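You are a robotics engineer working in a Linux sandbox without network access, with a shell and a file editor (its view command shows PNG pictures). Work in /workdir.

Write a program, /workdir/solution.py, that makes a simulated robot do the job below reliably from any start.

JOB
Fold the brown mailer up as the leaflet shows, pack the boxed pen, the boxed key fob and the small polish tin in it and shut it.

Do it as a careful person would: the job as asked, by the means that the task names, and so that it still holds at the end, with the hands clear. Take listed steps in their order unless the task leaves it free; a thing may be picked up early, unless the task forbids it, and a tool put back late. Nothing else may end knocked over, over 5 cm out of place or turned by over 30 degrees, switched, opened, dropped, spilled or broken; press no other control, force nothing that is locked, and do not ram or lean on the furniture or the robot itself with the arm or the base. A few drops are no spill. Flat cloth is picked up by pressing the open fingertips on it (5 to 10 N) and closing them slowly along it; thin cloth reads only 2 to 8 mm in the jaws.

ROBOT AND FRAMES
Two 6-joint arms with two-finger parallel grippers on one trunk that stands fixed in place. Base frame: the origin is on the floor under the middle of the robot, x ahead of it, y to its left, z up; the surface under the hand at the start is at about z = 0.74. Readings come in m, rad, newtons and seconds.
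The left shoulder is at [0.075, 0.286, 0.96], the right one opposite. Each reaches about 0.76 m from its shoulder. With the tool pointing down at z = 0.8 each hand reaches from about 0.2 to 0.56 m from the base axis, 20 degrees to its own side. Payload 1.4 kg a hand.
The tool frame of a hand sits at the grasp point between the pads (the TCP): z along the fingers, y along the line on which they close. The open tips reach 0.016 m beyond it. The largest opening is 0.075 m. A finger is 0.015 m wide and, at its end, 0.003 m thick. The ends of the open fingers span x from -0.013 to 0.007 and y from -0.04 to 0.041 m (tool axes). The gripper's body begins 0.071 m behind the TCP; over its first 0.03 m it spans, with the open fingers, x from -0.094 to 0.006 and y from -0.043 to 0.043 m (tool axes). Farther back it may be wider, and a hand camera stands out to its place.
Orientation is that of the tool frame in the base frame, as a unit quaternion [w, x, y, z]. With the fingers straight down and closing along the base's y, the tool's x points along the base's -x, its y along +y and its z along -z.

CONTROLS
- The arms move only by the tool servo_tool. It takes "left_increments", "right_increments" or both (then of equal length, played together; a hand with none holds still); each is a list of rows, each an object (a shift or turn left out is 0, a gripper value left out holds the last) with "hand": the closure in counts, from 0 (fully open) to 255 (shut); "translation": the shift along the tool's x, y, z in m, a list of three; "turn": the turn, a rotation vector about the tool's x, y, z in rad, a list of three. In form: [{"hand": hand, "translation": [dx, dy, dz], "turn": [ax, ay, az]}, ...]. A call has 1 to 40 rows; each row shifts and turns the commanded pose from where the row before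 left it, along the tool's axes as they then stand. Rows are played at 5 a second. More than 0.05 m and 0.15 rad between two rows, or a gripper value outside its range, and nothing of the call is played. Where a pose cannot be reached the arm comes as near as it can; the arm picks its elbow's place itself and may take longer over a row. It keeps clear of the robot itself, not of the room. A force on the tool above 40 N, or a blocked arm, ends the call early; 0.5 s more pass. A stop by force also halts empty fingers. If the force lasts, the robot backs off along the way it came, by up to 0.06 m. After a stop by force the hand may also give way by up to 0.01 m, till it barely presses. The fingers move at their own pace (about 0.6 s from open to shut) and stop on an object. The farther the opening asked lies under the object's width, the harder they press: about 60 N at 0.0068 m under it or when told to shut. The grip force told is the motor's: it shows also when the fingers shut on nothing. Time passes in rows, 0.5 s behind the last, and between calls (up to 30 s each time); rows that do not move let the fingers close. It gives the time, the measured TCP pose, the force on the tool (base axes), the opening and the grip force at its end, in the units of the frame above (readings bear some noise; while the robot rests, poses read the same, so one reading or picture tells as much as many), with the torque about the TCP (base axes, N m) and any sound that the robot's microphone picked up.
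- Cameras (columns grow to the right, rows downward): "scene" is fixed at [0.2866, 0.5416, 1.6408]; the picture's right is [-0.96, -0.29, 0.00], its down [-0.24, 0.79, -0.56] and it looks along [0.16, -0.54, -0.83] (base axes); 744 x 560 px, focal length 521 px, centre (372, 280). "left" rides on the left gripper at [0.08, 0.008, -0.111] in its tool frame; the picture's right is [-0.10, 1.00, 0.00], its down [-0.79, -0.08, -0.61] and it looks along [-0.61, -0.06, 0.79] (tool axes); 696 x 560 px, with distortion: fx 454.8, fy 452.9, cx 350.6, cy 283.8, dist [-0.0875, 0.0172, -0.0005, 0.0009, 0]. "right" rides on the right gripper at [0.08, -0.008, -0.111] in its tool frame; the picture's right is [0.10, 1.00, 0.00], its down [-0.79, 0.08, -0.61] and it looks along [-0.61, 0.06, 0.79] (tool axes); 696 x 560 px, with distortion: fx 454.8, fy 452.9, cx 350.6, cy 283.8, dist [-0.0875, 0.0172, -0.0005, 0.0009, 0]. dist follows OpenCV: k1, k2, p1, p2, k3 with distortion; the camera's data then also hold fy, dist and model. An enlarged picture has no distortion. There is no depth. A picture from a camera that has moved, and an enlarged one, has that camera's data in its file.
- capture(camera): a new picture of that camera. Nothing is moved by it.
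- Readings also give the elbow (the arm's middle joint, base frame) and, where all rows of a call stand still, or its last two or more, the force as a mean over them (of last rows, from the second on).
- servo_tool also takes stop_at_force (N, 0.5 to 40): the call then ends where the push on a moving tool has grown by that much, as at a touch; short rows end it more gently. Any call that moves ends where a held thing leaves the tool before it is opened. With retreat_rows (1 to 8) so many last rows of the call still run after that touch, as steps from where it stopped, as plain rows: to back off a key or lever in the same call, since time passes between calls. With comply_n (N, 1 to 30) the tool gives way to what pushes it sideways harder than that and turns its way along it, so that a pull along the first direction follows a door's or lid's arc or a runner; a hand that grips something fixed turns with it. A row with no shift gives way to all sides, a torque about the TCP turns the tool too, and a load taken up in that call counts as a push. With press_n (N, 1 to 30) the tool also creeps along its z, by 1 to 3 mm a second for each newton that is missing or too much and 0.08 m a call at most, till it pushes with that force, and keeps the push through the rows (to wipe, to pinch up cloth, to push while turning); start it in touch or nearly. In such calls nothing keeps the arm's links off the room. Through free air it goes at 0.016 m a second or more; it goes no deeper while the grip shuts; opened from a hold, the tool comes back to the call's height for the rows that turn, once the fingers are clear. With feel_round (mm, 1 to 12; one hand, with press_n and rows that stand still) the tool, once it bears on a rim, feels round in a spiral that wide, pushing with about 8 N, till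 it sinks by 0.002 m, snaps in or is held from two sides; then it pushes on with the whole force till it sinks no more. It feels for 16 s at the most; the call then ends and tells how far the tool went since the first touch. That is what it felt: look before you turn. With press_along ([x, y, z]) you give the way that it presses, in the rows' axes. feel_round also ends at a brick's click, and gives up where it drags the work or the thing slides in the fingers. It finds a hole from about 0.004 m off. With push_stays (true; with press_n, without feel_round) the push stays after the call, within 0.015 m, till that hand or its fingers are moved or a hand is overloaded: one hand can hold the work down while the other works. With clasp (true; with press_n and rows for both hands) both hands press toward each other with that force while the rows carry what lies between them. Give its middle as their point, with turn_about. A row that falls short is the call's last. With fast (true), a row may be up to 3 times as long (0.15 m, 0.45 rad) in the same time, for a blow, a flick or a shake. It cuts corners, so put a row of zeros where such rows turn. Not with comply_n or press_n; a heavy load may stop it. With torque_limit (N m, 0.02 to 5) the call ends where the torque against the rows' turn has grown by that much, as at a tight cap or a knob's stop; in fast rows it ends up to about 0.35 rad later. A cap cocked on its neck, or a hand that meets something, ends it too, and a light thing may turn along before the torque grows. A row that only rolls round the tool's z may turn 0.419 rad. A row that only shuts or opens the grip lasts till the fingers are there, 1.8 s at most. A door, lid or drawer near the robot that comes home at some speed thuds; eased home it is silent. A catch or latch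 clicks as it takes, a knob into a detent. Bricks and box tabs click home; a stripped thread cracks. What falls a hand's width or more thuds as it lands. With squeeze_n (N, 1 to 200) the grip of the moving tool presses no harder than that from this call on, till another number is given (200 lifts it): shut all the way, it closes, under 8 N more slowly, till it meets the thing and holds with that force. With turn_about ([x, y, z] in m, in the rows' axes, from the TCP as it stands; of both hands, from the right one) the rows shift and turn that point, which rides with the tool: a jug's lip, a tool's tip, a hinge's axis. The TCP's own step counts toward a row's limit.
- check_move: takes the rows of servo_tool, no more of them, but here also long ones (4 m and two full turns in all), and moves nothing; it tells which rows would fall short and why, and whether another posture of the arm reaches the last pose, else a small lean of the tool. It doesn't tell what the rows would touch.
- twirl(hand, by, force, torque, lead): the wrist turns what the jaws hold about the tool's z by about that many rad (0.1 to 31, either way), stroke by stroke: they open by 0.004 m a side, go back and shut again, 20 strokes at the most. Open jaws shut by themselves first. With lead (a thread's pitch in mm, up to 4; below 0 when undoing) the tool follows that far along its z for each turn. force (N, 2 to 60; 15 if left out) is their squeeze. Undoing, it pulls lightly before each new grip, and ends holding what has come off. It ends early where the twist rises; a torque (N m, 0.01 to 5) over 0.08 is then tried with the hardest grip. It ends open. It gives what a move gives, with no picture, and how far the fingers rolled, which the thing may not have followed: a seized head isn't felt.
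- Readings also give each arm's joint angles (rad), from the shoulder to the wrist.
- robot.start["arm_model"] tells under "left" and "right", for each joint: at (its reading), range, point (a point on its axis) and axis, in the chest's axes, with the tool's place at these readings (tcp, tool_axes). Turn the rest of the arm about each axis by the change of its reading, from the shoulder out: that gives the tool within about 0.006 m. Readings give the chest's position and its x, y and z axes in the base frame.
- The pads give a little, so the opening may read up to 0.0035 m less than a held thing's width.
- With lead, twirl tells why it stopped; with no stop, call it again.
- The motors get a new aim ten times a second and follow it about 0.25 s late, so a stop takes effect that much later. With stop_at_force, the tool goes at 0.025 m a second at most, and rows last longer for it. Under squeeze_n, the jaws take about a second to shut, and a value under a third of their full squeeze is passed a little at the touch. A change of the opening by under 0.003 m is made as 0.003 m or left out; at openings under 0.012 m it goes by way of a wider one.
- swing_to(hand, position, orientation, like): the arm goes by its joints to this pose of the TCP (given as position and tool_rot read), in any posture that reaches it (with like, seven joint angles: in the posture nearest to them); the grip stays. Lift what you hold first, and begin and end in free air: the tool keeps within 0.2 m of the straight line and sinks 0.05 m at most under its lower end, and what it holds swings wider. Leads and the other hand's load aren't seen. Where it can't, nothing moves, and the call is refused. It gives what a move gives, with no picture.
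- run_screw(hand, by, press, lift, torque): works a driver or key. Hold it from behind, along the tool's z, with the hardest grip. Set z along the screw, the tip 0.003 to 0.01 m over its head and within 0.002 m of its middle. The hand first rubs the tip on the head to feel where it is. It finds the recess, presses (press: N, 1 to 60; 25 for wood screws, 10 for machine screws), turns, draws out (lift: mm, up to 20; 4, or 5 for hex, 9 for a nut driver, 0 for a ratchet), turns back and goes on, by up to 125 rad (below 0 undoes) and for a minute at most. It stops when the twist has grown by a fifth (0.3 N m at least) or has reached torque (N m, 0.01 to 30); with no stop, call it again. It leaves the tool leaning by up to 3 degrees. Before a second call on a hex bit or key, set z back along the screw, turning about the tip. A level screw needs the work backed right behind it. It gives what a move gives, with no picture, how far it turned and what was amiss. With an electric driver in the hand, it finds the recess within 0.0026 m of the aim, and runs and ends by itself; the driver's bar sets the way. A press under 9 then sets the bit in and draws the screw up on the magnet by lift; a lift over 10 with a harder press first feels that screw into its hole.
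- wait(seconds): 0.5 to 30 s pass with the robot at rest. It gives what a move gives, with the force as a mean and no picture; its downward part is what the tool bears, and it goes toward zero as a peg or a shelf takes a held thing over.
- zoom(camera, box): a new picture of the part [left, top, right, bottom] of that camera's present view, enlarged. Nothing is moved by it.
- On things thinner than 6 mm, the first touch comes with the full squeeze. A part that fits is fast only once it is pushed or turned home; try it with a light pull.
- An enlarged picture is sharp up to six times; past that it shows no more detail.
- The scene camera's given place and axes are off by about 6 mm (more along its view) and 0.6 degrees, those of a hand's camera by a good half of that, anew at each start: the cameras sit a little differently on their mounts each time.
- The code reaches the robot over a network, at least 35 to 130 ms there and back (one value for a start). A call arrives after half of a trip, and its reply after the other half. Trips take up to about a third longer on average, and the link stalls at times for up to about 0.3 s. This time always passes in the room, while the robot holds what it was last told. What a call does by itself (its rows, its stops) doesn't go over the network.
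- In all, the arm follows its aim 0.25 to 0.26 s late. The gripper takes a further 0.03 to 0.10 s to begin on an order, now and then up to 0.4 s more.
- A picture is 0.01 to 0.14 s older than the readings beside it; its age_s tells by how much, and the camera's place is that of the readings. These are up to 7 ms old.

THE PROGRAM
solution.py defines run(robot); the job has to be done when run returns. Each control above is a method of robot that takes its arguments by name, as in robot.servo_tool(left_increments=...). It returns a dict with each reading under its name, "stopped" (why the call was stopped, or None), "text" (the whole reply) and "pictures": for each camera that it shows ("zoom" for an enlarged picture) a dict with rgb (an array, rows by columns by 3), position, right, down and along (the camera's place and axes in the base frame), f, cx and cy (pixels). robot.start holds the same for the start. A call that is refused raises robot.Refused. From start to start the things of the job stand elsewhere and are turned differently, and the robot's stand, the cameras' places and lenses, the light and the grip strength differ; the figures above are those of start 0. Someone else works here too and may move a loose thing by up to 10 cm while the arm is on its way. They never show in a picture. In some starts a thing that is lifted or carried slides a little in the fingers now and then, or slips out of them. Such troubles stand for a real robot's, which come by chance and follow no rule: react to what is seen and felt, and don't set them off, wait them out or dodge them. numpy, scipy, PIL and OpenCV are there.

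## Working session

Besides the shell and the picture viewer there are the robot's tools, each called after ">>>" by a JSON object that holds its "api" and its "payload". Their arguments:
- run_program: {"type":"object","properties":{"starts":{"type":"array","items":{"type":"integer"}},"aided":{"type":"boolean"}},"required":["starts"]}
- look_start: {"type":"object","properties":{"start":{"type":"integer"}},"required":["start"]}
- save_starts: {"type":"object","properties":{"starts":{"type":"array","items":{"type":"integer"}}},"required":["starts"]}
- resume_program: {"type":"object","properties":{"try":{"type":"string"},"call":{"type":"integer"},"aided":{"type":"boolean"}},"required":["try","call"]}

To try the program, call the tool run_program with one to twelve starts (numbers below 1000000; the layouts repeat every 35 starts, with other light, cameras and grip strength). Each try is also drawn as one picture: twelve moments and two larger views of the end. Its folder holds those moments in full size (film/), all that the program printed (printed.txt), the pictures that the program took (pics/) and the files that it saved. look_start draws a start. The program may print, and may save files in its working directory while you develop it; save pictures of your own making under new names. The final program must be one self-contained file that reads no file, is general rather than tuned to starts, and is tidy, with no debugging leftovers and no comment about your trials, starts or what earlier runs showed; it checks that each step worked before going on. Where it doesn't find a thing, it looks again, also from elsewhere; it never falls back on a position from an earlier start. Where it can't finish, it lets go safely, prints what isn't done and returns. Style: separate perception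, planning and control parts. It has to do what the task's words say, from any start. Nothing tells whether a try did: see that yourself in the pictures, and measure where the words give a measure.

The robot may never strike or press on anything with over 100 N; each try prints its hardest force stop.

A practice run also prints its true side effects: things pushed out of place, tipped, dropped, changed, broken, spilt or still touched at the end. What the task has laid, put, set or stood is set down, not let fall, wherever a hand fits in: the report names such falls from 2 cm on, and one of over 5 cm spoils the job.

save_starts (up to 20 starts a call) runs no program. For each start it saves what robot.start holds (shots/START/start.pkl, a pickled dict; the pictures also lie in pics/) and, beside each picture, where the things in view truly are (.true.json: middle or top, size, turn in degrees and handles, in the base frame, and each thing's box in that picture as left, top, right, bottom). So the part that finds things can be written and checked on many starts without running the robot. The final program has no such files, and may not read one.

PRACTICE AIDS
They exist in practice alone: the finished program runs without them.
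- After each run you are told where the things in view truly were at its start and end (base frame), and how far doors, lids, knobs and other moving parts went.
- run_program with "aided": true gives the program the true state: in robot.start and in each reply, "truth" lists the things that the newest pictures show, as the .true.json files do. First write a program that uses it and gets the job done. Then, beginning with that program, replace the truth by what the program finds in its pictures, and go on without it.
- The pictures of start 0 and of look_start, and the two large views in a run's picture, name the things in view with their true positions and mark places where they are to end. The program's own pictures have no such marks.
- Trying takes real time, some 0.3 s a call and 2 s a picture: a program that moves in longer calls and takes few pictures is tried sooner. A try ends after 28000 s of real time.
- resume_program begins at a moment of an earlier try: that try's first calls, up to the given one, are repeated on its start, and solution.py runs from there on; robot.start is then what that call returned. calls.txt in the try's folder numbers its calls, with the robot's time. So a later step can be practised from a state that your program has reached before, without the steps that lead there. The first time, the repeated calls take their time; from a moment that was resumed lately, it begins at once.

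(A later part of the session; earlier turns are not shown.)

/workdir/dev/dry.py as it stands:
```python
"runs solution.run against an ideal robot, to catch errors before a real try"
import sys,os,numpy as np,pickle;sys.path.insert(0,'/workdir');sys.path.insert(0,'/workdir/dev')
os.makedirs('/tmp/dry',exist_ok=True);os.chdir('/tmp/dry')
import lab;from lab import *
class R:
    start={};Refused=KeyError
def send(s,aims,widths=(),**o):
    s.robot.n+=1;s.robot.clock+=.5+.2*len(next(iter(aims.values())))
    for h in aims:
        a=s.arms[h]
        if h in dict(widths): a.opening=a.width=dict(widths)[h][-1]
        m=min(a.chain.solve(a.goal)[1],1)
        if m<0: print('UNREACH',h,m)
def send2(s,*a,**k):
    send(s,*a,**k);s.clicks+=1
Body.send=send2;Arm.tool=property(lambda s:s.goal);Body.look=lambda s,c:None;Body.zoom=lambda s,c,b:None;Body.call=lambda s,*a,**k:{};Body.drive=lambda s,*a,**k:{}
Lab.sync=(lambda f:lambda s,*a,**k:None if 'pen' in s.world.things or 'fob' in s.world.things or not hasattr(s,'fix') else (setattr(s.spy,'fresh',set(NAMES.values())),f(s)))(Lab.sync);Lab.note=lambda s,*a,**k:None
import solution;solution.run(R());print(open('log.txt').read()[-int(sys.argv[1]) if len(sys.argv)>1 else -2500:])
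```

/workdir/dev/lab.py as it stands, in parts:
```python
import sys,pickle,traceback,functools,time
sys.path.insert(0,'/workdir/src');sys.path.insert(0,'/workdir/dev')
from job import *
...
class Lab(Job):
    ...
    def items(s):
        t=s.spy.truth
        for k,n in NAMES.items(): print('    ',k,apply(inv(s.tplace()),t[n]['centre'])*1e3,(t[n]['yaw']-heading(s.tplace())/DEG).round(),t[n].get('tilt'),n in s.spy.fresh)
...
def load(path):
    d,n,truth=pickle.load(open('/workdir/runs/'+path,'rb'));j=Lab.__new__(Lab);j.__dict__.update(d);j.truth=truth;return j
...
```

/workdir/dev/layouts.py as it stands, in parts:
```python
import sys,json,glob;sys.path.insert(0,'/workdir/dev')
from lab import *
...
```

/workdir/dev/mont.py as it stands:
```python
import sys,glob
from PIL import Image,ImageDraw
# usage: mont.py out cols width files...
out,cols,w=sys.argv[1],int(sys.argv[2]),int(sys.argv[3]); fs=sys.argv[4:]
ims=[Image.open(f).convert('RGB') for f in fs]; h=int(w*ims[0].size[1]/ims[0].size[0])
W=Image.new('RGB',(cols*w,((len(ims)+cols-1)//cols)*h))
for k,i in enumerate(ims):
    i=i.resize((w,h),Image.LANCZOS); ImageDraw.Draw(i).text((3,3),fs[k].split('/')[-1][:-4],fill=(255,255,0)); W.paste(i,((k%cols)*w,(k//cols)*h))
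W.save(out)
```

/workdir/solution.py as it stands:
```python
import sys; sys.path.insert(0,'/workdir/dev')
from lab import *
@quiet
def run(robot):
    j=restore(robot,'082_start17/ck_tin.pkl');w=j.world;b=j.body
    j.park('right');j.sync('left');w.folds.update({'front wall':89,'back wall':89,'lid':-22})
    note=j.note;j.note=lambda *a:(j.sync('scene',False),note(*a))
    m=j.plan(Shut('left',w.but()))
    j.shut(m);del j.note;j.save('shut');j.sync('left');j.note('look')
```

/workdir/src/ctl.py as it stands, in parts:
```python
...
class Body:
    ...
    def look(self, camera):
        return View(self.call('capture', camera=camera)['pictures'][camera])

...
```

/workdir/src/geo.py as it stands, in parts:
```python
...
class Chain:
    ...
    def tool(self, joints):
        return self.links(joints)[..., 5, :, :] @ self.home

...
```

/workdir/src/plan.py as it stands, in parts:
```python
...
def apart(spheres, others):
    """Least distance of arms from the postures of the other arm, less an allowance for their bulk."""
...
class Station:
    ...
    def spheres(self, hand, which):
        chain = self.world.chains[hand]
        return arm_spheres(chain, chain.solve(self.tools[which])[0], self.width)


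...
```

```bash
cd /workdir; sed -i "s/Arm.tool=property(lambda s:s.goal)/Arm.tool=property(lambda s:s.__dict__.get('goal',s.reading))/" dev/dry.py; timeout 560 python3 dev/dry.py 17 3; cut -c1-200 /tmp/dry17.txt | grep -v '^    '; tail -3 /tmp/dry3.txt
```

```text
LOOK 17s (0.341 0.090 21.0)  cpu 0 [ 8.2 -7.2 95.5] [ 44.6 -28.1  95.5]
PLAN lift the back wall 1.31
LOOK 64s (0.341 0.090 21.0) BW5 cpu 2 [ 4.9 14.6 96.6] [ 44.5 -28.1  96.6]
PLAN lift the back wall 0.69
LOOK 107s (0.341 0.090 21.0) BW29 L6 cpu 6 [ 30.8   9.  114.8] [ 31.5 -20.2 111.4]
PLAN lift the front wall 0.88
LOOK 149s (0.341 0.090 21.0) FW11 BW29 L6 cpu 9 [ 30.8   9.  114.8] [ 31.6 -20.2 111.4]
PLAN fold up the back wall -inf
  place [40.8 17.5 10. ] 0.38
PLAN drag 0.00
LOOK 188s (0.408 0.175 10.0) FW11 BW29 L6 cpu 15 [ 17.6  23.1 111.4] [ 50.3 -19.6 102.5]
PLAN fold up the back wall 0.38
LOOK 238s (0.408 0.175 10.0) FW11 BW78 L9 cpu 19 [ 14.4  22.  111.5] [ 20.4  -6.8 117.1]
PLAN fold up the front wall 0.59
LOOK 273s (0.408 0.175 10.0) FW47 BW78 L9 cpu 24 [ 15.4  22.  111.5] [ 28.9  -1.1 123.9]
PLAN fold up the front wall 0.64
LOOK 308s (0.408 0.175 10.0) FW78 BW78 L9 cpu 31 [ 16.8  22.  111.5] [ 44.  -12.8 117.1]
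PLAN fold in the right back ear 0.46
LOOK 347s (0.408 0.175 10.0) FW78 BW71 L9 RBE85 cpu 36 [ 17.9  22.  111.2] [ 33.9 -11.7 116.9]
PLAN fold in the right front ear 0.55
LOOK 391s (0.408 0.175 10.0) FW77 BW71 L9 RFE85 RBE85 cpu 43 [ 17.8  22.  111.2] [ 33.8 -11.7 116.9]
PLAN fold in the left back ear 0.50
LOOK 437s (0.408 0.175 10.0) FW77 BW71 L9 LBE85 RFE85 RBE85 cpu 51 [ 17.8  22.  111.2] [ 31.4  -1.1 123.7]
PLAN fold in the left front ear 0.53
LOOK 482s (0.408 0.175 10.0) FW77 BW71 L9 LFE85 LBE85 RFE85 RBE85 cpu 57 [ 18.   22.  111.2] [ 31.6  -1.1 123.7]
PLAN set the back wall upright 0.15
LOOK 522s (0.408 0.175 10.0) FW77 BW78 L-3 LFE85 LBE88 RFE85 RBE85 cpu 60 [ 18.2  22.  111.2] [ 31.8  -1.1 123.7]
PLAN set the front wall upright 0.84
LOOK 545s (0.408 0.175 10.0) FW78 BW78 L-3 LFE88 LBE88 RFE85 RBE85 cpu 62 [ 18.2  22.  111.2] [ 31.8  -1.1 123.7]
PLAN fold up the right wall 1.14
LOOK 581s (0.408 0.175 10.0) FW78 BW78 L-3 LFE88 LBE88 RFE85 RBE85 RWT16 cpu 64 [ 18.2  22.2 111.2] [ 34.2 -11.6 116.8]
PLAN fold up the right wall 0.58
LOOK 621s (0.408 0.175 10.0) FW78 BW78 L-3 LFE88 LBE88 RFE85 RBE85 ROW47 RWT16 cpu 67 [ 18.2  25.1 111.2] [ 35.7  -3.3 111.2]
PLAN fold up the left wall 1.28
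LOOK 654s (0.408 0.175 10.0) FW78 BW78 L-3 LFE88 LBE88 LWT16 RFE85 RBE85 ROW47 RWT16 cpu 68 [ 18.2  25.  111.2] [ 35.8  -3.4 111.2]
PLAN fold up the left wall 0.56
LOOK 693s (0.408 0.175 10.0) FW78 BW78 L-3 LFE88 LBE88 LOW47 LWT16 RFE85 RBE85 ROW47 RWT16 cpu 71 [  5.9  23.1 107.9] [ 34.4 -11.7 116.8]
PLAN roll the right inner wall over 0.98
LOOK 748s (0.408 0.175 10.0) FW88 BW88 L-3 LFE88 LBE88 LOW47 LWT16 RFE85 RBE85 ROW90 RWT90 RIW90 cpu 73 [ 16.9  24.8 111.5] [ 44.1 -10.  117.2]
PLAN roll the left inner wall over 0.85
LOOK 807s (0.408 0.175 10.0) FW88 BW88 L-3 LFE88 LBE88 LOW90 LWT90 LIW90 RFE85 RBE85 ROW90 RWT90 RIW90 cpu 74 [ 17.3  23.3 111.5] [ 30.8   0.1 124. ]
PLAN fold the right lid wing 0.44
LOOK 856s (0.408 0.175 10.0) FW88 BW88 L-3 LFE88 LBE88 LOW90 LWT90 LIW90 RFE85 RBE85 RLWg95 ROW90 RWT90 RIW90 cpu 75 [ 17.   24.5 111.5] [ 44.1 -10.3 117.2]
PLAN fold the left lid wing 0.13
  place [40.8 17.5 20. ] 0.31
PLAN drag 0.00
LOOK 874s (0.408 0.175 20.0) FW88 BW88 L-3 LFE88 LBE88 LOW90 LWT90 LIW90 RFE85 RBE85 RLWg95 ROW90 RWT90 RIW90 cpu 77 [ 16.8  24.5 111.5] [ 44.  -10.3 117.2]
PLAN fold the left lid wing 0.31
LOOK 921s (0.408 0.175 20.0) FW88 BW88 L-3 LFE88 LBE88 LLWg95 LOW90 LWT90 LIW90 RFE85 RBE85 RLWg95 ROW90 RWT90 RIW90 cpu 79 [ 16.8  22.  111.5] [ 22.9  -6.8 117.2]
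PLAN fold the tuck flap 0.39
LOOK 962s (0.408 0.175 20.0) FW88 BW88 L-29 TF65 LFE88 LBE88 LLWg95 LOW90 LWT90 LIW90 RFE85 RBE85 RLWg95 ROW90 RWT90 RIW90 cpu 79 [  6.6  23.5 107. ] [ 25.1  -6.3 115.9]
PLAN pack the pen 2.37
LOOK 995s (0.408 0.175 20.0) FW88 BW88 L-29 TF65 LFE88 LBE88 LLWg95 LOW90 LWT90 LIW90 RFE85 RBE85 RLWg95 ROW90 RWT90 RIW90 cpu 80 [  6.6  23.5 107. ] [ 32.7  -0.6 122.7]
PLAN pack the fob 0.83
LOOK 1026s (0.408 0.175 20.0) FW88 BW88 L-29 TF65 LFE88 LBE88 LLWg95 LOW90 LWT90 LIW90 RFE85 RBE85 RLWg95 ROW90 RWT90 RIW90 cpu 81 [  6.6  23.5 107. ] [ 46.3 -12.3 115.9]
PLAN pack the tin 0.62
LOOK 1060s (0.408 0.175 20.0) FW88 BW88 L-29 TF65 LFE88 LBE88 LLWg95 LOW90 LWT90 LIW90 RFE85 RBE85 RLWg95 ROW90 RWT90 RIW90 cpu 81 [  6.6  23.5 107. ] [ 25.1  -6.3 115.9]
PLAN shut the lid 1.06
LOOK 1096s (0.408 0.175 20.0) FW88 BW88 L90 TF90 LFE88 LBE88 LLWg95 LOW90 LWT90 LIW90 RFE85 RBE85 RLWg95 ROW90 RWT90 RIW90 cpu 82 [ 10.9  23.1 108.3] [ 22.4  -6.8 108.3]
DONE
    raise Trouble(f'could not {step.goal}' + ''.join(f'; {mishap}' for mishap in mishaps[-1:]))
geo.Trouble: could not fold up the right wall; the arms find no way
```

```bash
cd /workdir; grep -v '^    ' /tmp/dry3.txt | cut -c1-110 | tail -32 | head -22
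sed -i "s#^sys.path.insert(0,'/workdir/src');sys.path.insert(0,'/workdir/dev')#HERE=os.path.dirname(os.path.dirname(os.path.abspath(__file__)));sys.path.insert(0,HERE+'/src');sys.path.insert(0,HERE+'/dev')#" dev/lab.py
sed -i "s#import sys,json,glob;sys.path.insert(0,'/workdir/dev')#import sys,json,glob#" dev/layouts.py
cat > src/see.py <<'E'
from box import *
from vis import View, mount as camera_mount
E
cat > snap.sh <<'E'
#!/bin/bash
# usage: snap.sh 'body of run'
d=/workdir/snap/$(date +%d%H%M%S); mkdir -p $d; cp -r /workdir/src /workdir/dev $d/
printf "import sys; sys.path.insert(0,'$d/dev')\nfrom lab import *\n@quiet\ndef run(robot):\n%s\n" "$1" > /workdir/solution.py; python3 -c "import sys;sys.path.insert(0,'/workdir');import solution" && echo ok $d
E
chmod +x snap.sh; ./snap.sh "    j=Lab(robot);j.body.robot=Spy(robot);j.begin();j.work()"; timeout 300 python3 dev/dry.py 0 9; tail -qn1 /tmp/dry0.txt /tmp/dry9.txt; grep -c 'PLAN drag' /tmp/dry0.txt /tmp/dry9.txt
```

```text
  place [45.8 29.5 25. ] -inf
  place [44.5 32.5 20. ] -inf
  place [48.3 28.  10. ] -inf
  place [47. 25. 30.] -inf
  place [39.5 28.  30. ] -inf
  place [44.5 17.5 40. ] -inf
  place [47.  17.5 35. ] -inf
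  place [43.3 31.  30. ] -inf
  place [47.  32.5  0. ] -inf
  place [47.  32.5 10. ] -inf
  place [40.8 20.5 40. ] -inf
  place [49.5 25.  15. ] -inf
  place [45.8 22.  40. ] -inf
  place [48.3 29.5 20. ] -inf
  place [38.3 25.  35. ] -inf
  place [38.3 34.  15. ] -inf
  place [40.8 32.5 30. ] -inf
  place [42.  17.5 45. ] -inf
  place [45.8 29.5 35. ] -inf
  place [43.3 28.  40. ] -inf
  place [48.3 22.  35. ] -inf
  place [43.3 22.  45. ] -inf
ok /workdir/snap/31193304
DONE
DONE
/tmp/dry0.txt:3
/tmp/dry9.txt:2
```

>>> {"api": "run_program", "payload": {"starts": [0,9,17], "aided": true}}

```text
start 0: the program ran to its end; ended at 528 s after 254 calls; force stops 0; side effects: none; picture: runs/086_start0/film.png
truly, at the start (base frame, m): brown mailer middle [0.336, 0.153, 0.741], turned -107.0 degrees; boxed pen middle [0.417, -0.327, 0.766], turned 64.0 degrees; brown mailer inside top [0.34, 0.152, 0.743], turned -107.0 degrees; boxed key fob middle [0.432, -0.252, 0.766], turned 64.0 degrees; small polish tin middle [0.545, -0.316, 0.766], turned 64.0 degrees; brown mailer right front ear middle [0.208, 0.058, 0.741], turned to -0.0 degrees (shut 90.0, open 0.0); brown mailer right outer wall middle [0.296, 0.02, 0.741], turned to 0.0 degrees (shut 90.0, open 0.0); brown mailer right wall top middle [0.285, -0.017, 0.741], turned to 0.0 degrees (shut 90.0, open 0.0); brown mailer front wall middle [0.244, 0.181, 0.741], turned to 0.0 degrees (shut 90.0, open 0.0); brown mailer right inner wall middle [0.274, -0.054, 0.741], turned to 0.0 degrees (shut 90.0, open 0.0); brown mailer right back ear middle [0.391, 0.003, 0.741], turned to 0.0 degrees (shut 90.0, open 0.0); brown mailer back wall middle [0.429, 0.125, 0.741], turned to -0.0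 degrees (shut 90.0, open 0.0); brown mailer left front ear middle [0.281, 0.303, 0.741], turned to -0.0 degrees (shut 90.0, open 0.0); brown mailer right lid wing middle [0.487, -0.016, 0.741], turned to 0.0 degrees (shut 90.0, open 0.0); brown mailer left outer wall middle [0.376, 0.286, 0.741], turned to 0.0 degrees (shut 90.0, open 0.0); brown mailer lid middle [0.521, 0.098, 0.741], turned to -0.0 degrees (shut 90.0, open 0.0)
truly, at the end (base frame, m): brown mailer middle [0.395, 0.174, 0.741], turned -87.0 degrees; boxed pen middle [0.417, -0.327, 0.766], turned 64.0 degrees; brown mailer inside top [0.399, 0.175, 0.743], turned -87.0 degrees; boxed key fob middle [0.432, -0.252, 0.766], turned 64.0 degrees; small polish tin middle [0.545, -0.316, 0.766], turned 64.0 degrees; brown mailer right front ear middle [0.318, 0.042, 0.766], turned to 0.0 degrees (shut 90.0, open 0.0); brown mailer front wall middle [0.31, 0.169, 0.767], turned to 46.5 degrees (shut 90.0, open 0.0); brown mailer left front ear middle [0.303, 0.297, 0.766], turned to 0.0 degrees (shut 90.0, open 0.0); brown mailer right outer wall middle [0.404, 0.036, 0.742], turned to 0.0 degrees (shut 90.0, open 0.0); brown mailer right wall top middle [0.406, -0.003, 0.742], turned to 0.4 degrees (shut 90.0, open 0.0); brown mailer right inner wall middle [0.408, -0.041, 0.742], turned to -0.0 degrees (shut 90.0, open 0.0); brown mailer right back ear middle [0.473, 0.051, 0.775], turned to -0.9 degrees (shut 90.0, open 0.0); brown mailer right lid wing middle [0.483, 0.061, 0.871], turned to -0.2 degrees (shut 90.0, open 0.0); brown mailer left outer wall middle [0.387, 0.313, 0.742], turned to 0.0 degrees (shut 90.0, open 0.0); brown mailer back wall middle [0.465, 0.179, 0.776], turned to 76.7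 degrees (shut 90.0, open 0.0); brown mailer left wall top middle [0.385, 0.352, 0.742], turned to 0.0 degrees (shut 90.0, open 0.0)
truly, parts that move: brown mailer right front ear turns from 90 (shut) to 0 (open) degrees: -0 at the start, -0 to -0 on the way, 0 at the end; brown mailer right outer wall turns from 90 (shut) to 0 (open) degrees: 0 at the start, 0 to 0.6 on the way, 0 at the end; brown mailer right wall top turns from 90 (shut) to 0 (open) degrees: 0 at the start, 0 to 0.4 on the way, 0.4 at the end; brown mailer front wall turns from 90 (shut) to 0 (open) degrees: 0 at the start, 0 to 95.6 on the way, 46.5 at the end; brown mailer right inner wall turns from 90 (shut) to 0 (open) degrees: 0 at the start, 0 to 0 on the way, -0 at the end; brown mailer right back ear turns from 90 (shut) to 0 (open) degrees: 0 at the start, -9.2 to 0 on the way, -0.9 at the end; brown mailer back wall turns from 90 (shut) to 0 (open) degrees: -0 at the start, -0 to 87.5 on the way, 76.7 at the end; brown mailer left front ear turns from 90 (shut) to 0 (open) degrees: -0 at the start, -0 to -0 on the way, 0 at the end
EXC Trouble("left hand out of reach, approached as far as the arm can: row 10 (row 10: the arm would meet the robot's body; short by 0.008 m and 0.035 rad)")

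start 9: the program ran to its end; ended at 220 s after 93 calls; force stops 0; side effects: none; picture: runs/086_start9/film.png
truly, at the start (base frame, m): brown mailer middle [0.389, 0.125, 0.741], turned -63.0 degrees; boxed pen middle [0.5, -0.327, 0.766], turned 58.0 degrees; brown mailer inside top [0.392, 0.127, 0.743], turned -63.0 degrees; boxed key fob middle [0.523, -0.254, 0.766], turned 58.0 degrees; small polish tin middle [0.629, -0.329, 0.766], turned 58.0 degrees; brown mailer front wall middle [0.303, 0.081, 0.741], turned to 0.0 degrees (shut 90.0, open 0.0); brown mailer left front ear middle [0.245, 0.195, 0.741], turned to -0.0 degrees (shut 90.0, open 0.0); brown mailer right front ear middle [0.362, -0.032, 0.741], turned to -0.0 degrees (shut 90.0, open 0.0); brown mailer left outer wall middle [0.325, 0.249, 0.741], turned to 0.0 degrees (shut 90.0, open 0.0); brown mailer right outer wall middle [0.452, 0.002, 0.741], turned to 0.0 degrees (shut 90.0, open 0.0); brown mailer left wall top middle [0.307, 0.283, 0.741], turned to 0.0 degrees (shut 90.0, open 0.0); brown mailer right wall top middle [0.47, -0.033, 0.741], turned to 0.0 degrees (shut 90.0, open 0.0); brown mailer back wall middle [0.475, 0.17, 0.741], turned to -0.0 degrees (shut 90.0, open 0.0); brown mailer left inner wall middle [0.29, 0.317, 0.741], turned to 0.0 degrees (shut 90.0, open 0.0); brown mailer left back ear middle [0.415, 0.282, 0.741], turned to 0.0 degrees (shut 90.0, open 0.0); brown mailer right inner wall middle [0.488, -0.067, 0.741], turned to 0.0 degrees (shut 90.0, open 0.0)
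truly, at the end (base frame, m): brown mailer middle [0.389, 0.126, 0.742], turned -63.0 degrees; boxed pen middle [0.5, -0.327, 0.766], turned 58.0 degrees; brown mailer inside top [0.392, 0.127, 0.743], turned -63.0 degrees; boxed key fob middle [0.523, -0.254, 0.766], turned 58.0 degrees; small polish tin middle [0.629, -0.329, 0.766], turned 58.0 degrees; brown mailer left back ear middle [0.411, 0.281, 0.759], turned to -0.0 degrees (shut 90.0, open 0.0); brown mailer left lid wing middle [0.489, 0.311, 0.809], turned to 1.2 degrees (shut 90.0, open 0.0); brown mailer left outer wall middle [0.325, 0.249, 0.742], turned to 0.0 degrees (shut 90.0, open 0.0); brown mailer left wall top middle [0.307, 0.284, 0.742], turned to -0.0 degrees (shut 90.0, open 0.0); brown mailer left inner wall middle [0.29, 0.318, 0.742], turned to -0.0 degrees (shut 90.0, open 0.0); brown mailer front wall middle [0.303, 0.081, 0.742], turned to 0.0 degrees (shut 90.0, open 0.0); brown mailer left front ear middle [0.245, 0.195, 0.742], turned to 0.0 degrees (shut 90.0, open 0.0); brown mailer lid middle [0.543, 0.205, 0.809], turned to 0.0 degrees (shut 90.0, open 0.0); brown mailer back wall middle [0.471, 0.168, 0.76], turned to 30.9 degrees (shut 90.0, open 0.0); brown mailer right front ear middle [0.362, -0.032, 0.742], turned to 0.0 degrees (shut 90.0, open 0.0); brown mailer tuck flap middle [0.613, 0.241, 0.856], turned to -0.1 degrees (shut 90.0, open 0.0)
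truly, parts that move: brown mailer front wall turns from 90 (shut) to 0 (open) degrees: 0 at the start, 0 to 0 on the way, 0 at the end; brown mailer left front ear turns from 90 (shut) to 0 (open) degrees: -0 at the start, -0 to -0 on the way, 0 at the end; brown mailer right front ear turns from 90 (shut) to 0 (open) degrees: -0 at the start, -0 to -0 on the way, 0 at the end; brown mailer left outer wall turns from 90 (shut) to 0 (open) degrees: 0 at the start, 0 to 0 on the way, 0 at the end; brown mailer right outer wall turns from 90 (shut) to 0 (open) degrees: 0 at the start, 0 to 0 on the way, 0 at the end; brown mailer left wall top turns from 90 (shut) to 0 (open) degrees: 0 at the start, 0 to 0 on the way, -0 at the end; brown mailer right wall top turns from 90 (shut) to 0 (open) degrees: 0 at the start, 0 to 0 on the way, -0 at the end; brown mailer back wall turns from 90 (shut) to 0 (open) degrees: -0 at the start, -0 to 85.5 on the way, 30.9 at the end
EXC Trouble("right hand out of reach, approached as far as the arm can: row 1 (row 1: the arm would meet the robot's body; short by 0.014 m and 0.105 rad)")

start 17: the program ran to its end; ended at 513 s after 269 calls; force stops 0; side effects: none; picture: runs/086_start17/film.png
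truly, at the start (base frame, m): brown mailer middle [0.341, 0.09, 0.741], turned -69.0 degrees; boxed pen middle [0.413, -0.265, 0.766], turned -139.0 degrees; brown mailer inside top [0.345, 0.092, 0.743], turned -69.0 degrees; boxed key fob middle [0.37, -0.329, 0.766], turned -139.0 degrees; small polish tin middle [0.29, -0.226, 0.766], turned -139.0 degrees; brown mailer front wall middle [0.251, 0.055, 0.741], turned to 0.0 degrees (shut 90.0, open 0.0); order board middle [0.365, -0.267, 0.749], turned -139.0 degrees; brown mailer right front ear middle [0.299, -0.064, 0.741], turned to -0.0 degrees (shut 90.0, open 0.0); brown mailer right outer wall middle [0.392, -0.039, 0.741], turned to 0.0 degrees (shut 90.0, open 0.0); brown mailer left front ear middle [0.206, 0.174, 0.741], turned to -0.0 degrees (shut 90.0, open 0.0); brown mailer right inner wall middle [0.42, -0.111, 0.741], turned to 0.0 degrees (shut 90.0, open 0.0); brown mailer right wall top middle [0.406, -0.076, 0.741], turned to 0.0 degrees (shut 90.0, open 0.0); brown mailer back wall middle [0.432, 0.125, 0.741], turned to -0.0 degrees (shut 90.0, open 0.0); brown mailer left outer wall middle [0.291, 0.219, 0.741], turned to 0.0 degrees (shut 90.0, open 0.0); brown mailer right back ear middle [0.477, 0.006, 0.741], turned to 0.0 degrees (shut 90.0, open 0.0); brown mailer left wall top middle [0.276, 0.256, 0.741], turned to 0.0 degrees (shut 90.0, open 0.0)
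truly, at the end (base frame, m): brown mailer middle [0.345, 0.093, 0.742], turned -68.0 degrees; boxed pen middle [0.413, -0.265, 0.766], turned -139.0 degrees; brown mailer inside top [0.349, 0.094, 0.743], turned -68.0 degrees; boxed key fob middle [0.37, -0.329, 0.766], turned -139.0 degrees; small polish tin middle [0.29, -0.226, 0.766], turned -139.0 degrees; brown mailer right inner wall middle [0.426, -0.108, 0.743], turned to -0.0 degrees (shut 90.0, open 0.0); brown mailer right wall top middle [0.412, -0.072, 0.742], turned to -0.0 degrees (shut 90.0, open 0.0); brown mailer right front ear middle [0.304, -0.061, 0.745], turned to -0.0 degrees (shut 90.0, open 0.0); brown mailer right outer wall middle [0.397, -0.036, 0.742], turned to 0.5 degrees (shut 90.0, open 0.0); brown mailer front wall middle [0.256, 0.057, 0.745], turned to 6.3 degrees (shut 90.0, open 0.0); brown mailer back wall middle [0.431, 0.127, 0.759], turned to 30.3 degrees (shut 90.0, open 0.0); order board middle [0.365, -0.267, 0.749], turned -139.0 degrees; brown mailer lid middle [0.507, 0.158, 0.807], turned to -0.2 degrees (shut 90.0, open 0.0); brown mailer right back ear middle [0.477, 0.008, 0.759], turned to -0.0 degrees (shut 90.0, open 0.0); brown mailer left front ear middle [0.209, 0.175, 0.745], turned to 0.0 degrees (shut 90.0, open 0.0); brown mailer left outer wall middle [0.293, 0.222, 0.742], turned to 0.1 degrees (shut 90.0, open 0.0)
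truly, parts that move: brown mailer front wall turns from 90 (shut) to 0 (open) degrees: 0 at the start, 0 to 20 on the way, 6.3 at the end; brown mailer right front ear turns from 90 (shut) to 0 (open) degrees: -0 at the start, -0 to -0 on the way, -0 at the end; brown mailer right outer wall turns from 90 (shut) to 0 (open) degrees: 0 at the start, 0 to 0.6 on the way, 0.5 at the end; brown mailer left front ear turns from 90 (shut) to 0 (open) degrees: -0 at the start, -0 to -0 on the way, 0 at the end; brown mailer right inner wall turns from 90 (shut) to 0 (open) degrees: 0 at the start, 0 to 0 on the way, -0 at the end; brown mailer right wall top turns from 90 (shut) to 0 (open) degrees: 0 at the start, 0 to 0 on the way, -0 at the end; brown mailer back wall turns from 90 (shut) to 0 (open) degrees: -0 at the start, -0 to 87.7 on the way, 30.3 at the end; brown mailer left outer wall turns from 90 (shut) to 0 (open) degrees: 0 at the start, 0 to 0.1 on the way, 0.1 at the end
EXC Trouble('could not lift the front wall')
```

```bash
cd /workdir; for s in 0 9 17; do echo "=== $s"; head -1 runs/086_start$s/log.txt; tail -1 runs/086_start$s/log.txt; done; cut -c1-175 runs/086_start0/log.txt | head -120
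```

```text
=== 0
/workdir/runs/086_start0 Thu Dec 31 19:34:55 2026
real 463 cpu 45
=== 9
/workdir/runs/086_start9 Thu Dec 31 19:34:54 2026
real 177 cpu 14
=== 17
/workdir/runs/086_start17 Thu Dec 31 19:34:54 2026
real 435 cpu 31
/workdir/runs/086_start0 Thu Dec 31 19:34:55 2026
BLANK (0.336 0.154 -16.8) true (0.336 0.153 -16.8) z 0.7439 0.36940375241319645 446 0.9977628635346756 ['leaflet', 'pen', 'fob', 'tin', 'board']
left True [] [2.5 4.2 1.2 1.6 3.4 1.5 2.9] [-0.6 -0.1 -0.2  1.3 -3.5 -3. ]
right True [] [3.5 3.6 2.  2.4 2.7 3.2 5.5] [-0.   0.2  0.  -0.8 -0.7  2. ]
LOOK 41 102s (0.336 0.154 -16.6) d0  hid: LFE LBE LLWg LOW LWT LIW | real 63 cpu 8
PLAN lift the back wall -inf
    place [34.5 17.5  5. ] 1.09 41 102s 
PLAN drag 0.00
    Press right 0 z [  0.   0. -10.] x [-9.7  2.4  0. ] spot [   0. -140.    3.] f0.00
    Press left 0 z [  0.   0. -10.] x [-6.9 -7.2  0. ] spot [  0. 140.   3.] f0.00
LOOK 66 158s (0.344 0.170 -3.0) d5  hid: L TF LBE LLWg LWT LIW | real 118 cpu 14
PLAN lift the back wall 0.94
    Hook left 30 z [-0.7 -3.  -9.5] x [ 3.7 -8.9  2.5] spot [234.5 119.5   0. ] f0.90
    Press right 0 z [ 1.9  3.8 -9.1] x [-0.8 -9.1 -4. ] spot [-30.  30.   3.] f0.00
  in 82 185s [3.9 1.  2.4] F[-3.1 -1.8 -3.3] k1.0 
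  stage 30 83 188s [-28.4 -10.3 -20.5] F[ 0.5 -0.2 -0.1] k1.0 
  off 85 192s [ 2.1  0.5 -2.1] F[-0.4  0.8  3. ] k1.0 
LOOK 92 205s (0.344 0.170 -3.0) d0  hid: TF LBE LLWg LOW LWT LIW | real 160 cpu 16
PLAN lift the back wall 0.95
    Hook left 30 z [-0.8 -2.3 -9.7] x [ 4.4 -8.8  1.7] spot [234.5 119.5   0. ] f0.90
    Press right 0 z [ 1.   1.9 -9.8] x [-8.5  5.2  0.2] spot [-30.  30.   3.] f0.00
  in 108 236s [ 6.4 -3.4  1.8] F[-3.5 -0.9 -1.9] k1.0 
  stage 30 109 239s [ 2.6 -0.8 -0.4] F[-4.1 -0.7 -1.1] k1.0 BW26 L13 LLWg10
  off 111 243s [ 1.   0.3 -4. ] F[-0.3  0.8  3.7] k1.6 BW5
LOOK 118 255s (0.345 0.170 -3.1) d1 BW5 hid: TF LBE LLWg LOW LWT LIW | real 207 cpu 19
PLAN lift the back wall 0.61
    Hook left 90 z [ 0.7 -5.2 -8.5] x [-4.4  7.5 -4.9] spot [234.5 119.5   0. ] f0.15
    Press right 0 z [ 4.4  4.2 -7.9] x [ 7.1 -7.   0.3] spot [10. 80.  3.] f0.00
  in 132 288s [ 2.1  3.8 -0.9] F[-2.  -1.2 -1.2] k1.0 BW5
  stage 21 133 290s [ 2.4  3.3 -4.4] F[-1.9 -0.7  1.1] k1.0 BW20 L6 LLWg8
  stage 37 134 292s [ 1.5  3.8 -3.1] F[-2.2 -0.7  1.9] k2.0 BW33 L10 LLWg13
  stage 50 135 294s [ 0.6  5.  -1.7] F[-1.9 -1.   1.4] k2.2 BW47 L10 LLWg13
  stage 64 136 295s [-1.1  5.3 -1.3] F[-1.8 -1.1  1. ] k2.2 BW60 L10 LLWg13
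  stage 77 137 297s [-3.8  5.5 -1.8] F[-1.3 -1.4 -0.3] k2.1 BW74 L10 LLWg12
  stage 90 138 299s [-4.   6.3 -3.1] F[-1.1 -1.4  0.5] k1.9 BW88 L10 LLWg12
  off 140 303s [ 1.3  1.5 -2.3] F[-0.9  0.7  3.9] k1.6 BW34
LOOK 148 323s (0.345 0.170 -3.2) d0 BW34 hid: L TF LBE LLWg LIW | real 269 cpu 22
PLAN lift the front wall -inf
    place [40.8 17.5 10. ] 1.21 148 323s 
PLAN drag 0.00
    Press right 0 z [ 1.   1.9 -9.8] x [-0.1 -9.8 -2. ] spot [   0. -140.    3.] f0.00
    Press left 0 z [  0.   0. -10.] x [-5.4  8.4  0. ] spot [  0. 140.   3.] f0.00
LOOK 171 372s (0.395 0.175 3.2) d12 BW32 hid: BW LBE LLWg LWT LIW | real 320 cpu 31
PLAN lift the front wall 1.04
    Rock left 15 z [ 1.5 -5.6 -8.2] x [-5.8  6.2 -5.3] spot [160.  20.   3.] f0.40
    Prop right 42 z [ 4.2 -0.  -9.1] x [ -0. -10.   0.] spot [-131.5  -75.     0. ] f0.00
    Press left 0 z [-1.5 -7.5 -6.4] x [-6.4  5.7 -5.2] spot [ 10. -80.   3.] f0.00
  in 178 384s [1.7 0.1 2.9] F[ 0.5 -1.1 -1.6] k1.0 BW31
  stage 15 179 386s [0.5 1.4 0.3] F[-0.3 -0.3  0.6] k1.0 BW32
  under 182 394s [ 0.6  0.1 -0.8] F[ 0.8 -0.2 -1.3] k1.0 BW31
  off 184 398s [ 3.2  0.2 -1.5] F[-1.4  0.8  2.7] k1.1 BW31
  stage 42 191 408s [ -8.3  -3.3 -11.7] F[2.9 0.6 1.6] k1.0 FW31 BW31
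  off 193 412s [-0.6 -1.7 -3.9] F[-0.3  0.1  0.9] k1.5 FW12 BW31
LOOK 200 424s (0.396 0.175 3.4) d1 FW12 BW31 hid: BW TF LBE LLWg LWT LIW | real 366 cpu 36
PLAN fold up the back wall 0.37
    Hook left 154 z [ 2.5 -0.1 -9.7] x [ -0.  -10.    0.1] spot [234.5 119.5   0. ] f0.00
    Press right 0 z [ 2.3  3.5 -9.1] x [-7.4  6.7  0.7] spot [ -20. -165.    3.] f0.00
  in 213 455s [4.8 1.9 0.6] F[-3.4 -0.3  0. ] k1.0 FW12 BW28
  stage 47 214 457s [6.8 1.8 2.3] F[-1.5 -1.3 -2.2] k1.0 FW12 BW46
  stage 63 215 459s [2.1 3.1 4.8] F[-1.1 -1.  -2.5] k2.2 BW65 L3
  stage 76 216 460s [-7.7  1.4 -3.8] F[-0.2 -0.5 -1.4] k2.2 BW81 L5 LLWg2
  stage 89 217 462s [-9.8  0.2 -6.1] F[-1.1  0.  -0.3] k1.6 L6 LLWg2
  stage 103 218 464s [-3.3 -0.1 -2.8] F[-1.   0.1 -0.5] k0.9 L6 LLWg2
  stage 116 219 465s [-2.2  0.2 -2.1] F[-0.7  0.1 -0.5] k0.6 L6 LLWg2
  stage 129 220 467s [-1.1 -0.6 -0.8] F[-0.4 -0.  -1.5] k0.5 L6 LLWg2
  stage 142 221 468s [ 2.8 -0.4  3.4] F[ 1.1 -1.  -6. ] k0.5 L13 LLWg4 RBE-2
  stage 154 222 470s [ 6.9 -0.6  5.3] F[ 1.3 -1.3 -8. ] k0.8 L26 LLWg6 RBE-7
  settled 224 472s [ 5.  -0.7  2.1] F[ 0.1 -0.7 -6.3] k1.6 L27 LLWg6 RBE-9
  off 226 476s [2.3 3.7 1.5] F[-1.7  0.2  4.3] k1.6 FW12 L11
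LOOK 233 487s (0.395 0.175 3.3) d0 FW12 BW78 L11 hid: BW LBE LOW LWT LIW | real 424 cpu 40
PLAN fold up the front wall 0.56
    Hook right 90 z [ 1.5  5.  -8.5] x [ 0.9 -8.7 -4.9] spot [-131.5  -75.     0. ] f0.15
    Press left 0 z [ 2.7 -5.4 -7.9] x [-9.5 -2.6 -1.5] spot [-10. -30.   3.] f0.00
  in 245 513s [-2.3  2.5  1.9] F[ 2.7  0.9 -2.1] k1.0 FW11 BW77
  stage 42 246 514s [-7.   1.  -3.7] F[ 3.7  1.4 -3.3] k1.0 FW36 BW77
  stage 66 247 516s [-3.4  1.4  7. ] F[ 4.1  0.8 -0.6] k1.2 FW64 BW77
  stage 90 248 517s [5.2 3.9 6.6] F[ 2.8 -0.3 -0.4] k1.2 FW96 BW77
  off 250 521s [ 2.7 -0.5 -1.7] F[-0.1 -1.6  2.8] k1.0 FW46 BW77
   !! 253 left hand out of reach, approached as far as the arm can row 10 (row 10: the arm would meet the robot's body; short by 0.008 m and 0.035 rad)
  File "/workdir/snap/31193304/src/ctl.py", line 204, in travel
    self.follow(hand, list(arm.chain.tool(joints)), width=width)
    ~~~~~~~~~~~^^^^^^^^^^^^^^^^^^^^^^^^^^^^^^^^^^^^^^^^^^^^^^^^^
  File "/workdir/snap/31193304/src/ctl.py", line 172, in follow
    self.send({hand: aims}, {} if width is None else {hand: np.broadcast_to(width, len(path))}, **options)
    ~~~~~~~~~^^^^^^^^^^^^^^^^^^^^^^^^^^^^^^^^^^^^^^^^^^^^^^^^^^^^^^^^^^^^^^^^^^^^^^^^^^^^^^^^^^^^^^^^^^^^^
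  File "/workdir/snap/31193304/src/ctl.py", line 151, in send
    raise Trouble(reply['stopped'] or short[0])
geo.Trouble: left hand out of reach, approached as far as the arm can: row 10 (row 10: the arm would meet the robot's body; short by 0.008 m and 0.035 rad)

CK fail 254
real 463 cpu 45
```

```bash
cd /workdir; cut -c1-175 runs/086_start9/log.txt | grep -v '^  stage'; echo; cut -c1-175 runs/086_start17/log.txt | grep -v '^  stage' | head -70; ls runs/086_start17 runs/086_start17/looks | head -20
```

```text
/workdir/runs/086_start9 Thu Dec 31 19:34:54 2026
BLANK (0.386 0.120 27.1) true (0.389 0.125 27.1) z 0.7515 0.30344835999288955 430 0.9227467811158798 ['leaflet', 'pen', 'fob', 'tin', 'board']
left True [] [1.4 1.7 0.9 0.5 1.9 2.1 2.5] [ 0.5 -0.1  0.2 -1.6  2.   2.2]
right True [] [1.6 2.8 1.5 1.1 2.4 1.8 1.7] [-1.  -0.  -0.5  1.  -3.5 -3.6]
LOOK 39 102s (0.386 0.120 27.1) d0  hid: TF RBE RLWg RIW | real 63 cpu 8
PLAN lift the back wall 1.20
    Hook left 30 z [-0.7 -3.  -9.5] x [-3.7  8.9 -2.5] spot [234.5 119.5   0. ] f0.90
    Press right 0 z [ 1.8  1.2 -9.8] x [ 4.8 -8.8 -0.2] spot [-30.  30.   3.] f0.00
  in 53 130s [7.1 2.7 0.7] F[-2.6 -1.5 -2.6] k1.0 
  off 56 137s [-1.8  0.9 -3.5] F[-0.3  0.4  6. ] k2.2 BW4
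   !! 60 right hand out of reach, approached as far as the arm can row 17 (row 17: the arm would meet the robot's body; short by 0.005 m and 0.035 rad)
LOOK 65 155s (0.386 0.120 27.1) d0 BW5 hid: TF RBE RLWg RWT RIW | real 116 cpu 10
PLAN lift the back wall 0.74
    Hook left 90 z [ 0.3 -5.2 -8.5] x [-3.7  7.9 -4.9] spot [237.2 112.    0. ] f0.50
    Press right 0 z [ 3.6  2.3 -9.1] x [-4.   9.1  0.7] spot [-10.  30.   3.] f0.00
  in 78 184s [ 3.2  1.7 -1.1] F[-1.9 -0.9 -0.2] k1.0 BW5
  off 86 199s [ 1.7  1.2 -1.4] F[ 0.4 -0.8 -1.4] k2.2 BW31
   !! 90 right hand out of reach, approached as far as the arm can row 36 (row 36: the arm would meet the robot's body; short by 0.006 m and 0.07 rad)
   !! 92 right hand out of reach, approached as far as the arm can row 1 (row 1: the arm would meet the robot's body; short by 0.014 m and 0.105 rad)
  File "/workdir/snap/31193304/src/ctl.py", line 172, in follow
    self.send({hand: aims}, {} if width is None else {hand: np.broadcast_to(width, len(path))}, **options)
    ~~~~~~~~~^^^^^^^^^^^^^^^^^^^^^^^^^^^^^^^^^^^^^^^^^^^^^^^^^^^^^^^^^^^^^^^^^^^^^^^^^^^^^^^^^^^^^^^^^^^^^
  File "/workdir/snap/31193304/src/ctl.py", line 147, in send
    self.send(wanted, again=False)
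    ~~~~~~~~~^^^^^^^^^^^^^^^^^^^^^
  File "/workdir/snap/31193304/src/ctl.py", line 151, in send
    raise Trouble(reply['stopped'] or short[0])
geo.Trouble: right hand out of reach, approached as far as the arm can: row 1 (row 1: the arm would meet the robot's body; short by 0.014 m and 0.105 rad)

CK fail 93
real 177 cpu 14

/workdir/runs/086_start17 Thu Dec 31 19:34:54 2026
BLANK (0.331 0.099 20.8) true (0.341 0.090 21.3) z 0.7397 0.3477534463655854 383 0.7962577962577962 ['leaflet', 'pen', 'fob', 'tin', 'board']
left True [] [2.5 3.1 5.  4.3 2.8 5.6 2.8] [ 0.9 -0.3  0.2  3.1  2.2  0.4]
right True [] [1.  2.  2.9 1.4 2.9 2.8 2.5] [-0.6 -0.1 -0.1 -1.2 -0.5 -0.3]
LOOK 39 96s (0.331 0.099 21.1) d1  hid: BW L TF LBE LLWg LIW | real 61 cpu 8
PLAN lift the back wall 1.36
    Hook left 30 z [-1.6 -0.6 -9.8] x [-3.4  9.4 -0. ] spot [234.5 119.5   0. ] f0.90
    Press right 0 z [-0.3  2.1 -9.8] x [ 1.  -9.7 -2.2] spot [-30.  30.   3.] f0.00
  in 55 123s [ 3.6 -2.2  1.5] F[-2.9 -1.2 -2. ] k1.0 
  off 58 130s [-0.3  1.1 -1. ] F[ 0.  -0.7  7.2] k1.0 
LOOK 65 144s (0.331 0.099 21.1) d0  hid: L TF LBE LLWg LWT LIW | real 107 cpu 10
PLAN lift the back wall 1.35
    Hook left 30 z [-1.6 -0.6 -9.8] x [-3.4  9.4 -0. ] spot [234.5 119.5   0. ] f0.90
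    Press right 0 z [-0.3  2.1 -9.8] x [ 1.  -9.7 -2.2] spot [-30.  30.   3.] f0.00
  in 82 177s [ 5.5 -0.8  1.1] F[-3.1 -1.2 -1.4] k1.0 
  off 85 184s [-0.3 -0.5 -3.7] F[ 0.5 -0.6  7.1] k2.2 BW4 L-2
LOOK 92 198s (0.331 0.099 21.2) d0 BW4 L-9 hid: L TF LBE LLWg LWT LIW | real 155 cpu 13
PLAN lift the back wall 1.36
    Hook left 30 z [-1.6 -0.6 -9.8] x [-3.4  9.4  0. ] spot [234.5 119.5   0. ] f0.90
    Press right 0 z [-0.3  2.1 -9.8] x [ 1.  -9.7 -2.2] spot [-30.  30.   3.] f0.00
  in 109 232s [ 2.4 -3.3  1.5] F[-2.7 -0.8 -1.8] k1.0 BW4 L-2
  off 112 238s [ 1.2  1.6 -1.8] F[ 0.9 -0.9  6.1] k2.2 BW5 L-2
LOOK 119 249s (0.331 0.099 21.1) d0 BW5 L-2 hid: TF LBE LLWg LWT LIW | real 201 cpu 15
PLAN lift the back wall 0.75
    Hook left 90 z [-2.4 -6.2 -7.5] x [-5.2  7.3 -4.4] spot [234.5 119.5   0. ] f0.30
    Press right 0 z [ 1.5  3.9 -9.1] x [ 0.5 -9.2 -3.9] spot [-10.  30.   3.] f0.00
  in 133 279s [ 2.8  1.  -0.8] F[-1.5 -0.8 -0.8] k1.0 BW5 L-2
  off 141 293s [ 2.   2.  -1.1] F[0.  0.4 1.9] k1.3 BW35
LOOK 148 307s (0.331 0.099 21.2) d0 BW35 hid: BW L TF LBE LLWg LIW | real 260 cpu 18
PLAN lift the front wall 0.80
    Rock left 18 z [ 2.9 -5.9 -7.6] x [-6.5  4.6 -6.1] spot [160.  20.   3.] f0.38
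    Prop right 42 z [ 4.7  3.4 -8.1] x [-1.7  9.4  3. ] spot [-131.5  -75.     0. ] f0.00
    Press left 0 z [-1.7 -1.4 -9.8] x [-2.   9.8 -1. ] spot [ 10. -80.   3.] f0.00
  in 156 319s [2.5 0.4 2.6] F[ 0.8 -1.4 -2.2] k1.0 BW35
  under 161 327s [0.7 0.3 0.4] F[-2.7 -3.   4.2] k1.0 BW32
  off 163 331s [ 2.3 -0.2  0.6] F[-0.1 -0.1  0.1] k1.5 BW32
  off 171 345s [ 1.9  2.7 -0.2] F[-4.2 -4.7  5.6] k1.6 FW2 BW32
LOOK 178 356s (0.334 0.101 21.3) d3 FW2 BW32 hid: TF LBE LLWg LWT LIW RLWg | real 303 cpu 22
PLAN lift the front wall 0.82
    Rock left 15 z [ 6.5 -4.7 -6. ] x [ 5.6  8.3 -0.3] spot [160.  20.   3.] f0.60
    Prop right 42 z [ 5.4  3.4 -7.7] x [-2.   9.4  2.8] spot [-131.5  -75.     0. ] f0.00
    Press left 0 z [  0.   0. -10.] x [-6.2  7.9  0. ] spot [ 10. -80.   3.] f0.00
  in 184 367s [ 2.6 -1.   1.9] F[-3.3  1.6  2. ] k1.0 FW2 BW32
  under 190 376s [-1.1 -1.2 -3.7] F[-6.5 -4.8  5.6] k1.0 FW2 BW32
  off 192 380s [ 1.9  0.9 -2.4] F[-4.7  2.   1.1] k0.5 FW2 BW32
  off 201 397s [ 0.7  1.7 -0.2] F[-2.5 -2.7  3. ] k1.0 FW3 BW31
LOOK 208 407s (0.334 0.101 21.1) d1 FW3 BW31 hid: TF LBE LLWg LWT LIW RLWg | real 350 cpu 25
PLAN lift the front wall 0.80
    Rock left 14 z [-2.1 -2.5 -9.5] x [ 0.7  9.6 -2.7] spot [160.  20.   3.] f0.43
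    Prop right 42 z [ 4.7  3.4 -8.1] x [-1.7  9.4  3. ] spot [-131.5  -75.     0. ] f0.00
    Press left 0 z [-2.   0.8 -9.8] x [-1.3  9.9  1.1] spot [ 10. -80.   3.] f0.00
  in 216 418s [ 4.3 -1.   1.5] F[-0.2 -0.1 -1.7] k1.0 BW31
  under 221 426s [-0.5  0.7 -0.9] F[-8.7 -5.6  7.5] k1.0 FW3 BW31
  off 223 430s [ 1.7  2.4 -1.8] F[ 0.1 -0.2 -0.4] k1.4 FW3 BW31
  off 232 445s [ 2.2  2.6 -0.6] F[-4.2 -4.5  6.4] k1.0 FW3 BW30
LOOK 239 458s (0.335 0.102 21.5) d2 FW3 BW30 hid: TF LBE LLWg LOW LWT LIW | real 393 cpu 28
PLAN lift the front wall 0.86
    Rock left 14 z [ 3.6 -5.9 -7.2] x [-7.6  2.6 -5.9] spot [160.  20.   3.] f0.44
    Prop right 42 z [ 4.2  1.7 -8.9] x [-0.7  9.8  1.6] spot [-131.5  -75.     0. ] f0.00
    Press left 0 z [-1.7 -1.3 -9.8] x [-9.3  3.4  1.1] spot [-10. -80.   3.] f0.00
  in 246 472s [2.2 0.7 2.2] F[ 0.8 -1.4 -2.3] k1.0 BW30
  under 252 483s [ 0.6 -0.6 -0.5] F[-6.7 -4.1  7.4] k1.0 FW3 BW31
  off 254 487s [1.7 0.6 0.4] F[-0.4  0.1 -0.4] k1.2 FW3 BW31
  off 262 501s [ 3.6  1.7 -1.6] F[-3.4 -2.9  6.1] k1.5 FW6 BW30
LOOK 269 512s (0.335 0.102 21.5) d1 FW6 BW30 hid: TF LBE LLWg LWT LIW RLWg | real 435 cpu 31
  File "solution.py", line 5, in run
    j=Lab(robot);j.body.robot=Spy(robot);j.begin();j.work()
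                                                   ~~~~~~^^
  File "/workdir/snap/31193304/dev/lab.py", line 101, in work
    if k>=s.k: s.k=k;s.achieve(step)
runs/086_start17:
calls.txt
ck
film
film.png
log.txt
looks
pics
printed.txt
solution.py

runs/086_start17/looks:
0003_start.pkl
0004_flat.pkl
0006_calibrate.pkl
0008_calibrate.pkl
0010_calibrate.pkl
0012_calibrate.pkl
0014_calibrate.pkl
0016_calibrate.pkl
```

```bash
cd /workdir; grep -n -E '^ *(5[89]|6[01]|8[89]|9[0-3])\b' runs/086_start9/calls.txt | cut -c1-200; python3 - <<'E'
import sys;sys.path.insert(0,'dev')
from lab import *
np.set_printoptions(precision=3)
for r in('086_start9','086_start0'):
    j=load(r+'/ck/fail.pkl')
    for h,a in j.arms.items():
        S=a.spheres();print(r,h,a.motors,'tcp',a.tool[:3,3],'z',a.tool[:3,2],'x',a.tool[:3,0],'cam',(a.tool@a.mount)[:3,3],'minx',(S[:,0]-RADII)[DEPTHS>-.5].min())
    print('apart',apart(j.arms['left'].spheres(),j.arms['right'].spheres()))
import glob
for f in sorted(glob.glob('runs/086_start9/looks/*look.pkl')):
    r=pickle.load(open(f,'rb'))
    print(f,[(r['arms'][h]['tool']@r['arms'][h]['mount'])[:3,3] for h in HANDS],apart(*[r['arms'][h]['spheres'] for h in HANDS]))
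E
ls runs/086_start9/film; python3 dev/mont.py /tmp/a.png 3 520 $(ls runs/086_start9/film/* | tail -3) $(ls runs/086_start0/film/* | tail -1) $(ls runs/086_start17/film/* | sed -n '8p;9p')
```

```text
58:58 140.5 s servo_tool
59:59 149.3 s servo_tool
60:60 153.5 s servo_tool
61:61 154.3 s swing_to
88:88 202.1 s servo_tool
89:89 209.9 s servo_tool
90:90 217.9 s servo_tool
91:91 218.7 s swing_to
92:92 219.5 s servo_tool
93:93 220.3 s swing_to
086_start9 left [-0.526  0.26   2.08   1.161  0.485  0.667] tcp [0.331 0.269 0.974] z [ 0.284 -0.836 -0.469] x [-0.318 -0.544  0.777] cam [0.273 0.317 1.08 ] minx 0.24967878952649222
086_start9 right [ 1.711  0.513  1.695  1.1    2.815 -0.15 ] tcp [0.179 0.03  0.966] z [ 0.931  0.033 -0.365] x [ 0.181 -0.907  0.38 ] cam [ 0.093 -0.043  1.044] minx -0.016940579989987214
apart 0.1479468904733658
086_start0 left [ 0.358 -0.225  2.461  0.717  1.999  0.112] tcp [0.259 0.295 0.878] z [ 0.267  0.287 -0.92 ] x [-0.943  0.275 -0.188] cam [0.154 0.29  0.966] minx 0.12830293615940738
086_start0 right [ 0.932  0.548  1.798  0.333  1.293 -0.682] tcp [0.312 0.07  0.821] z [ 0.042  0.501 -0.864] x [ 0.086 -0.864 -0.497] cam [ 0.319 -0.053  0.875] minx 0.23950047926665674
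apart 0.07272574698925019
runs/086_start9/looks/0039_look.pkl [array([0.274, 0.362, 1.041]), array([0.086, 0.062, 0.959])] 0.15003789591789246
runs/086_start9/looks/0065_look.pkl [array([0.271, 0.362, 1.065]), array([0.159, 0.062, 1.066])] 0.048106100440025334
00_0s.png
01_8s.png
02_34s.png
03_53s.png
04_67s.png
05_80s.png
06_102s.png
07_123s.png
08_137s.png
09_166s.png
10_199s.png
11_220s.png
```

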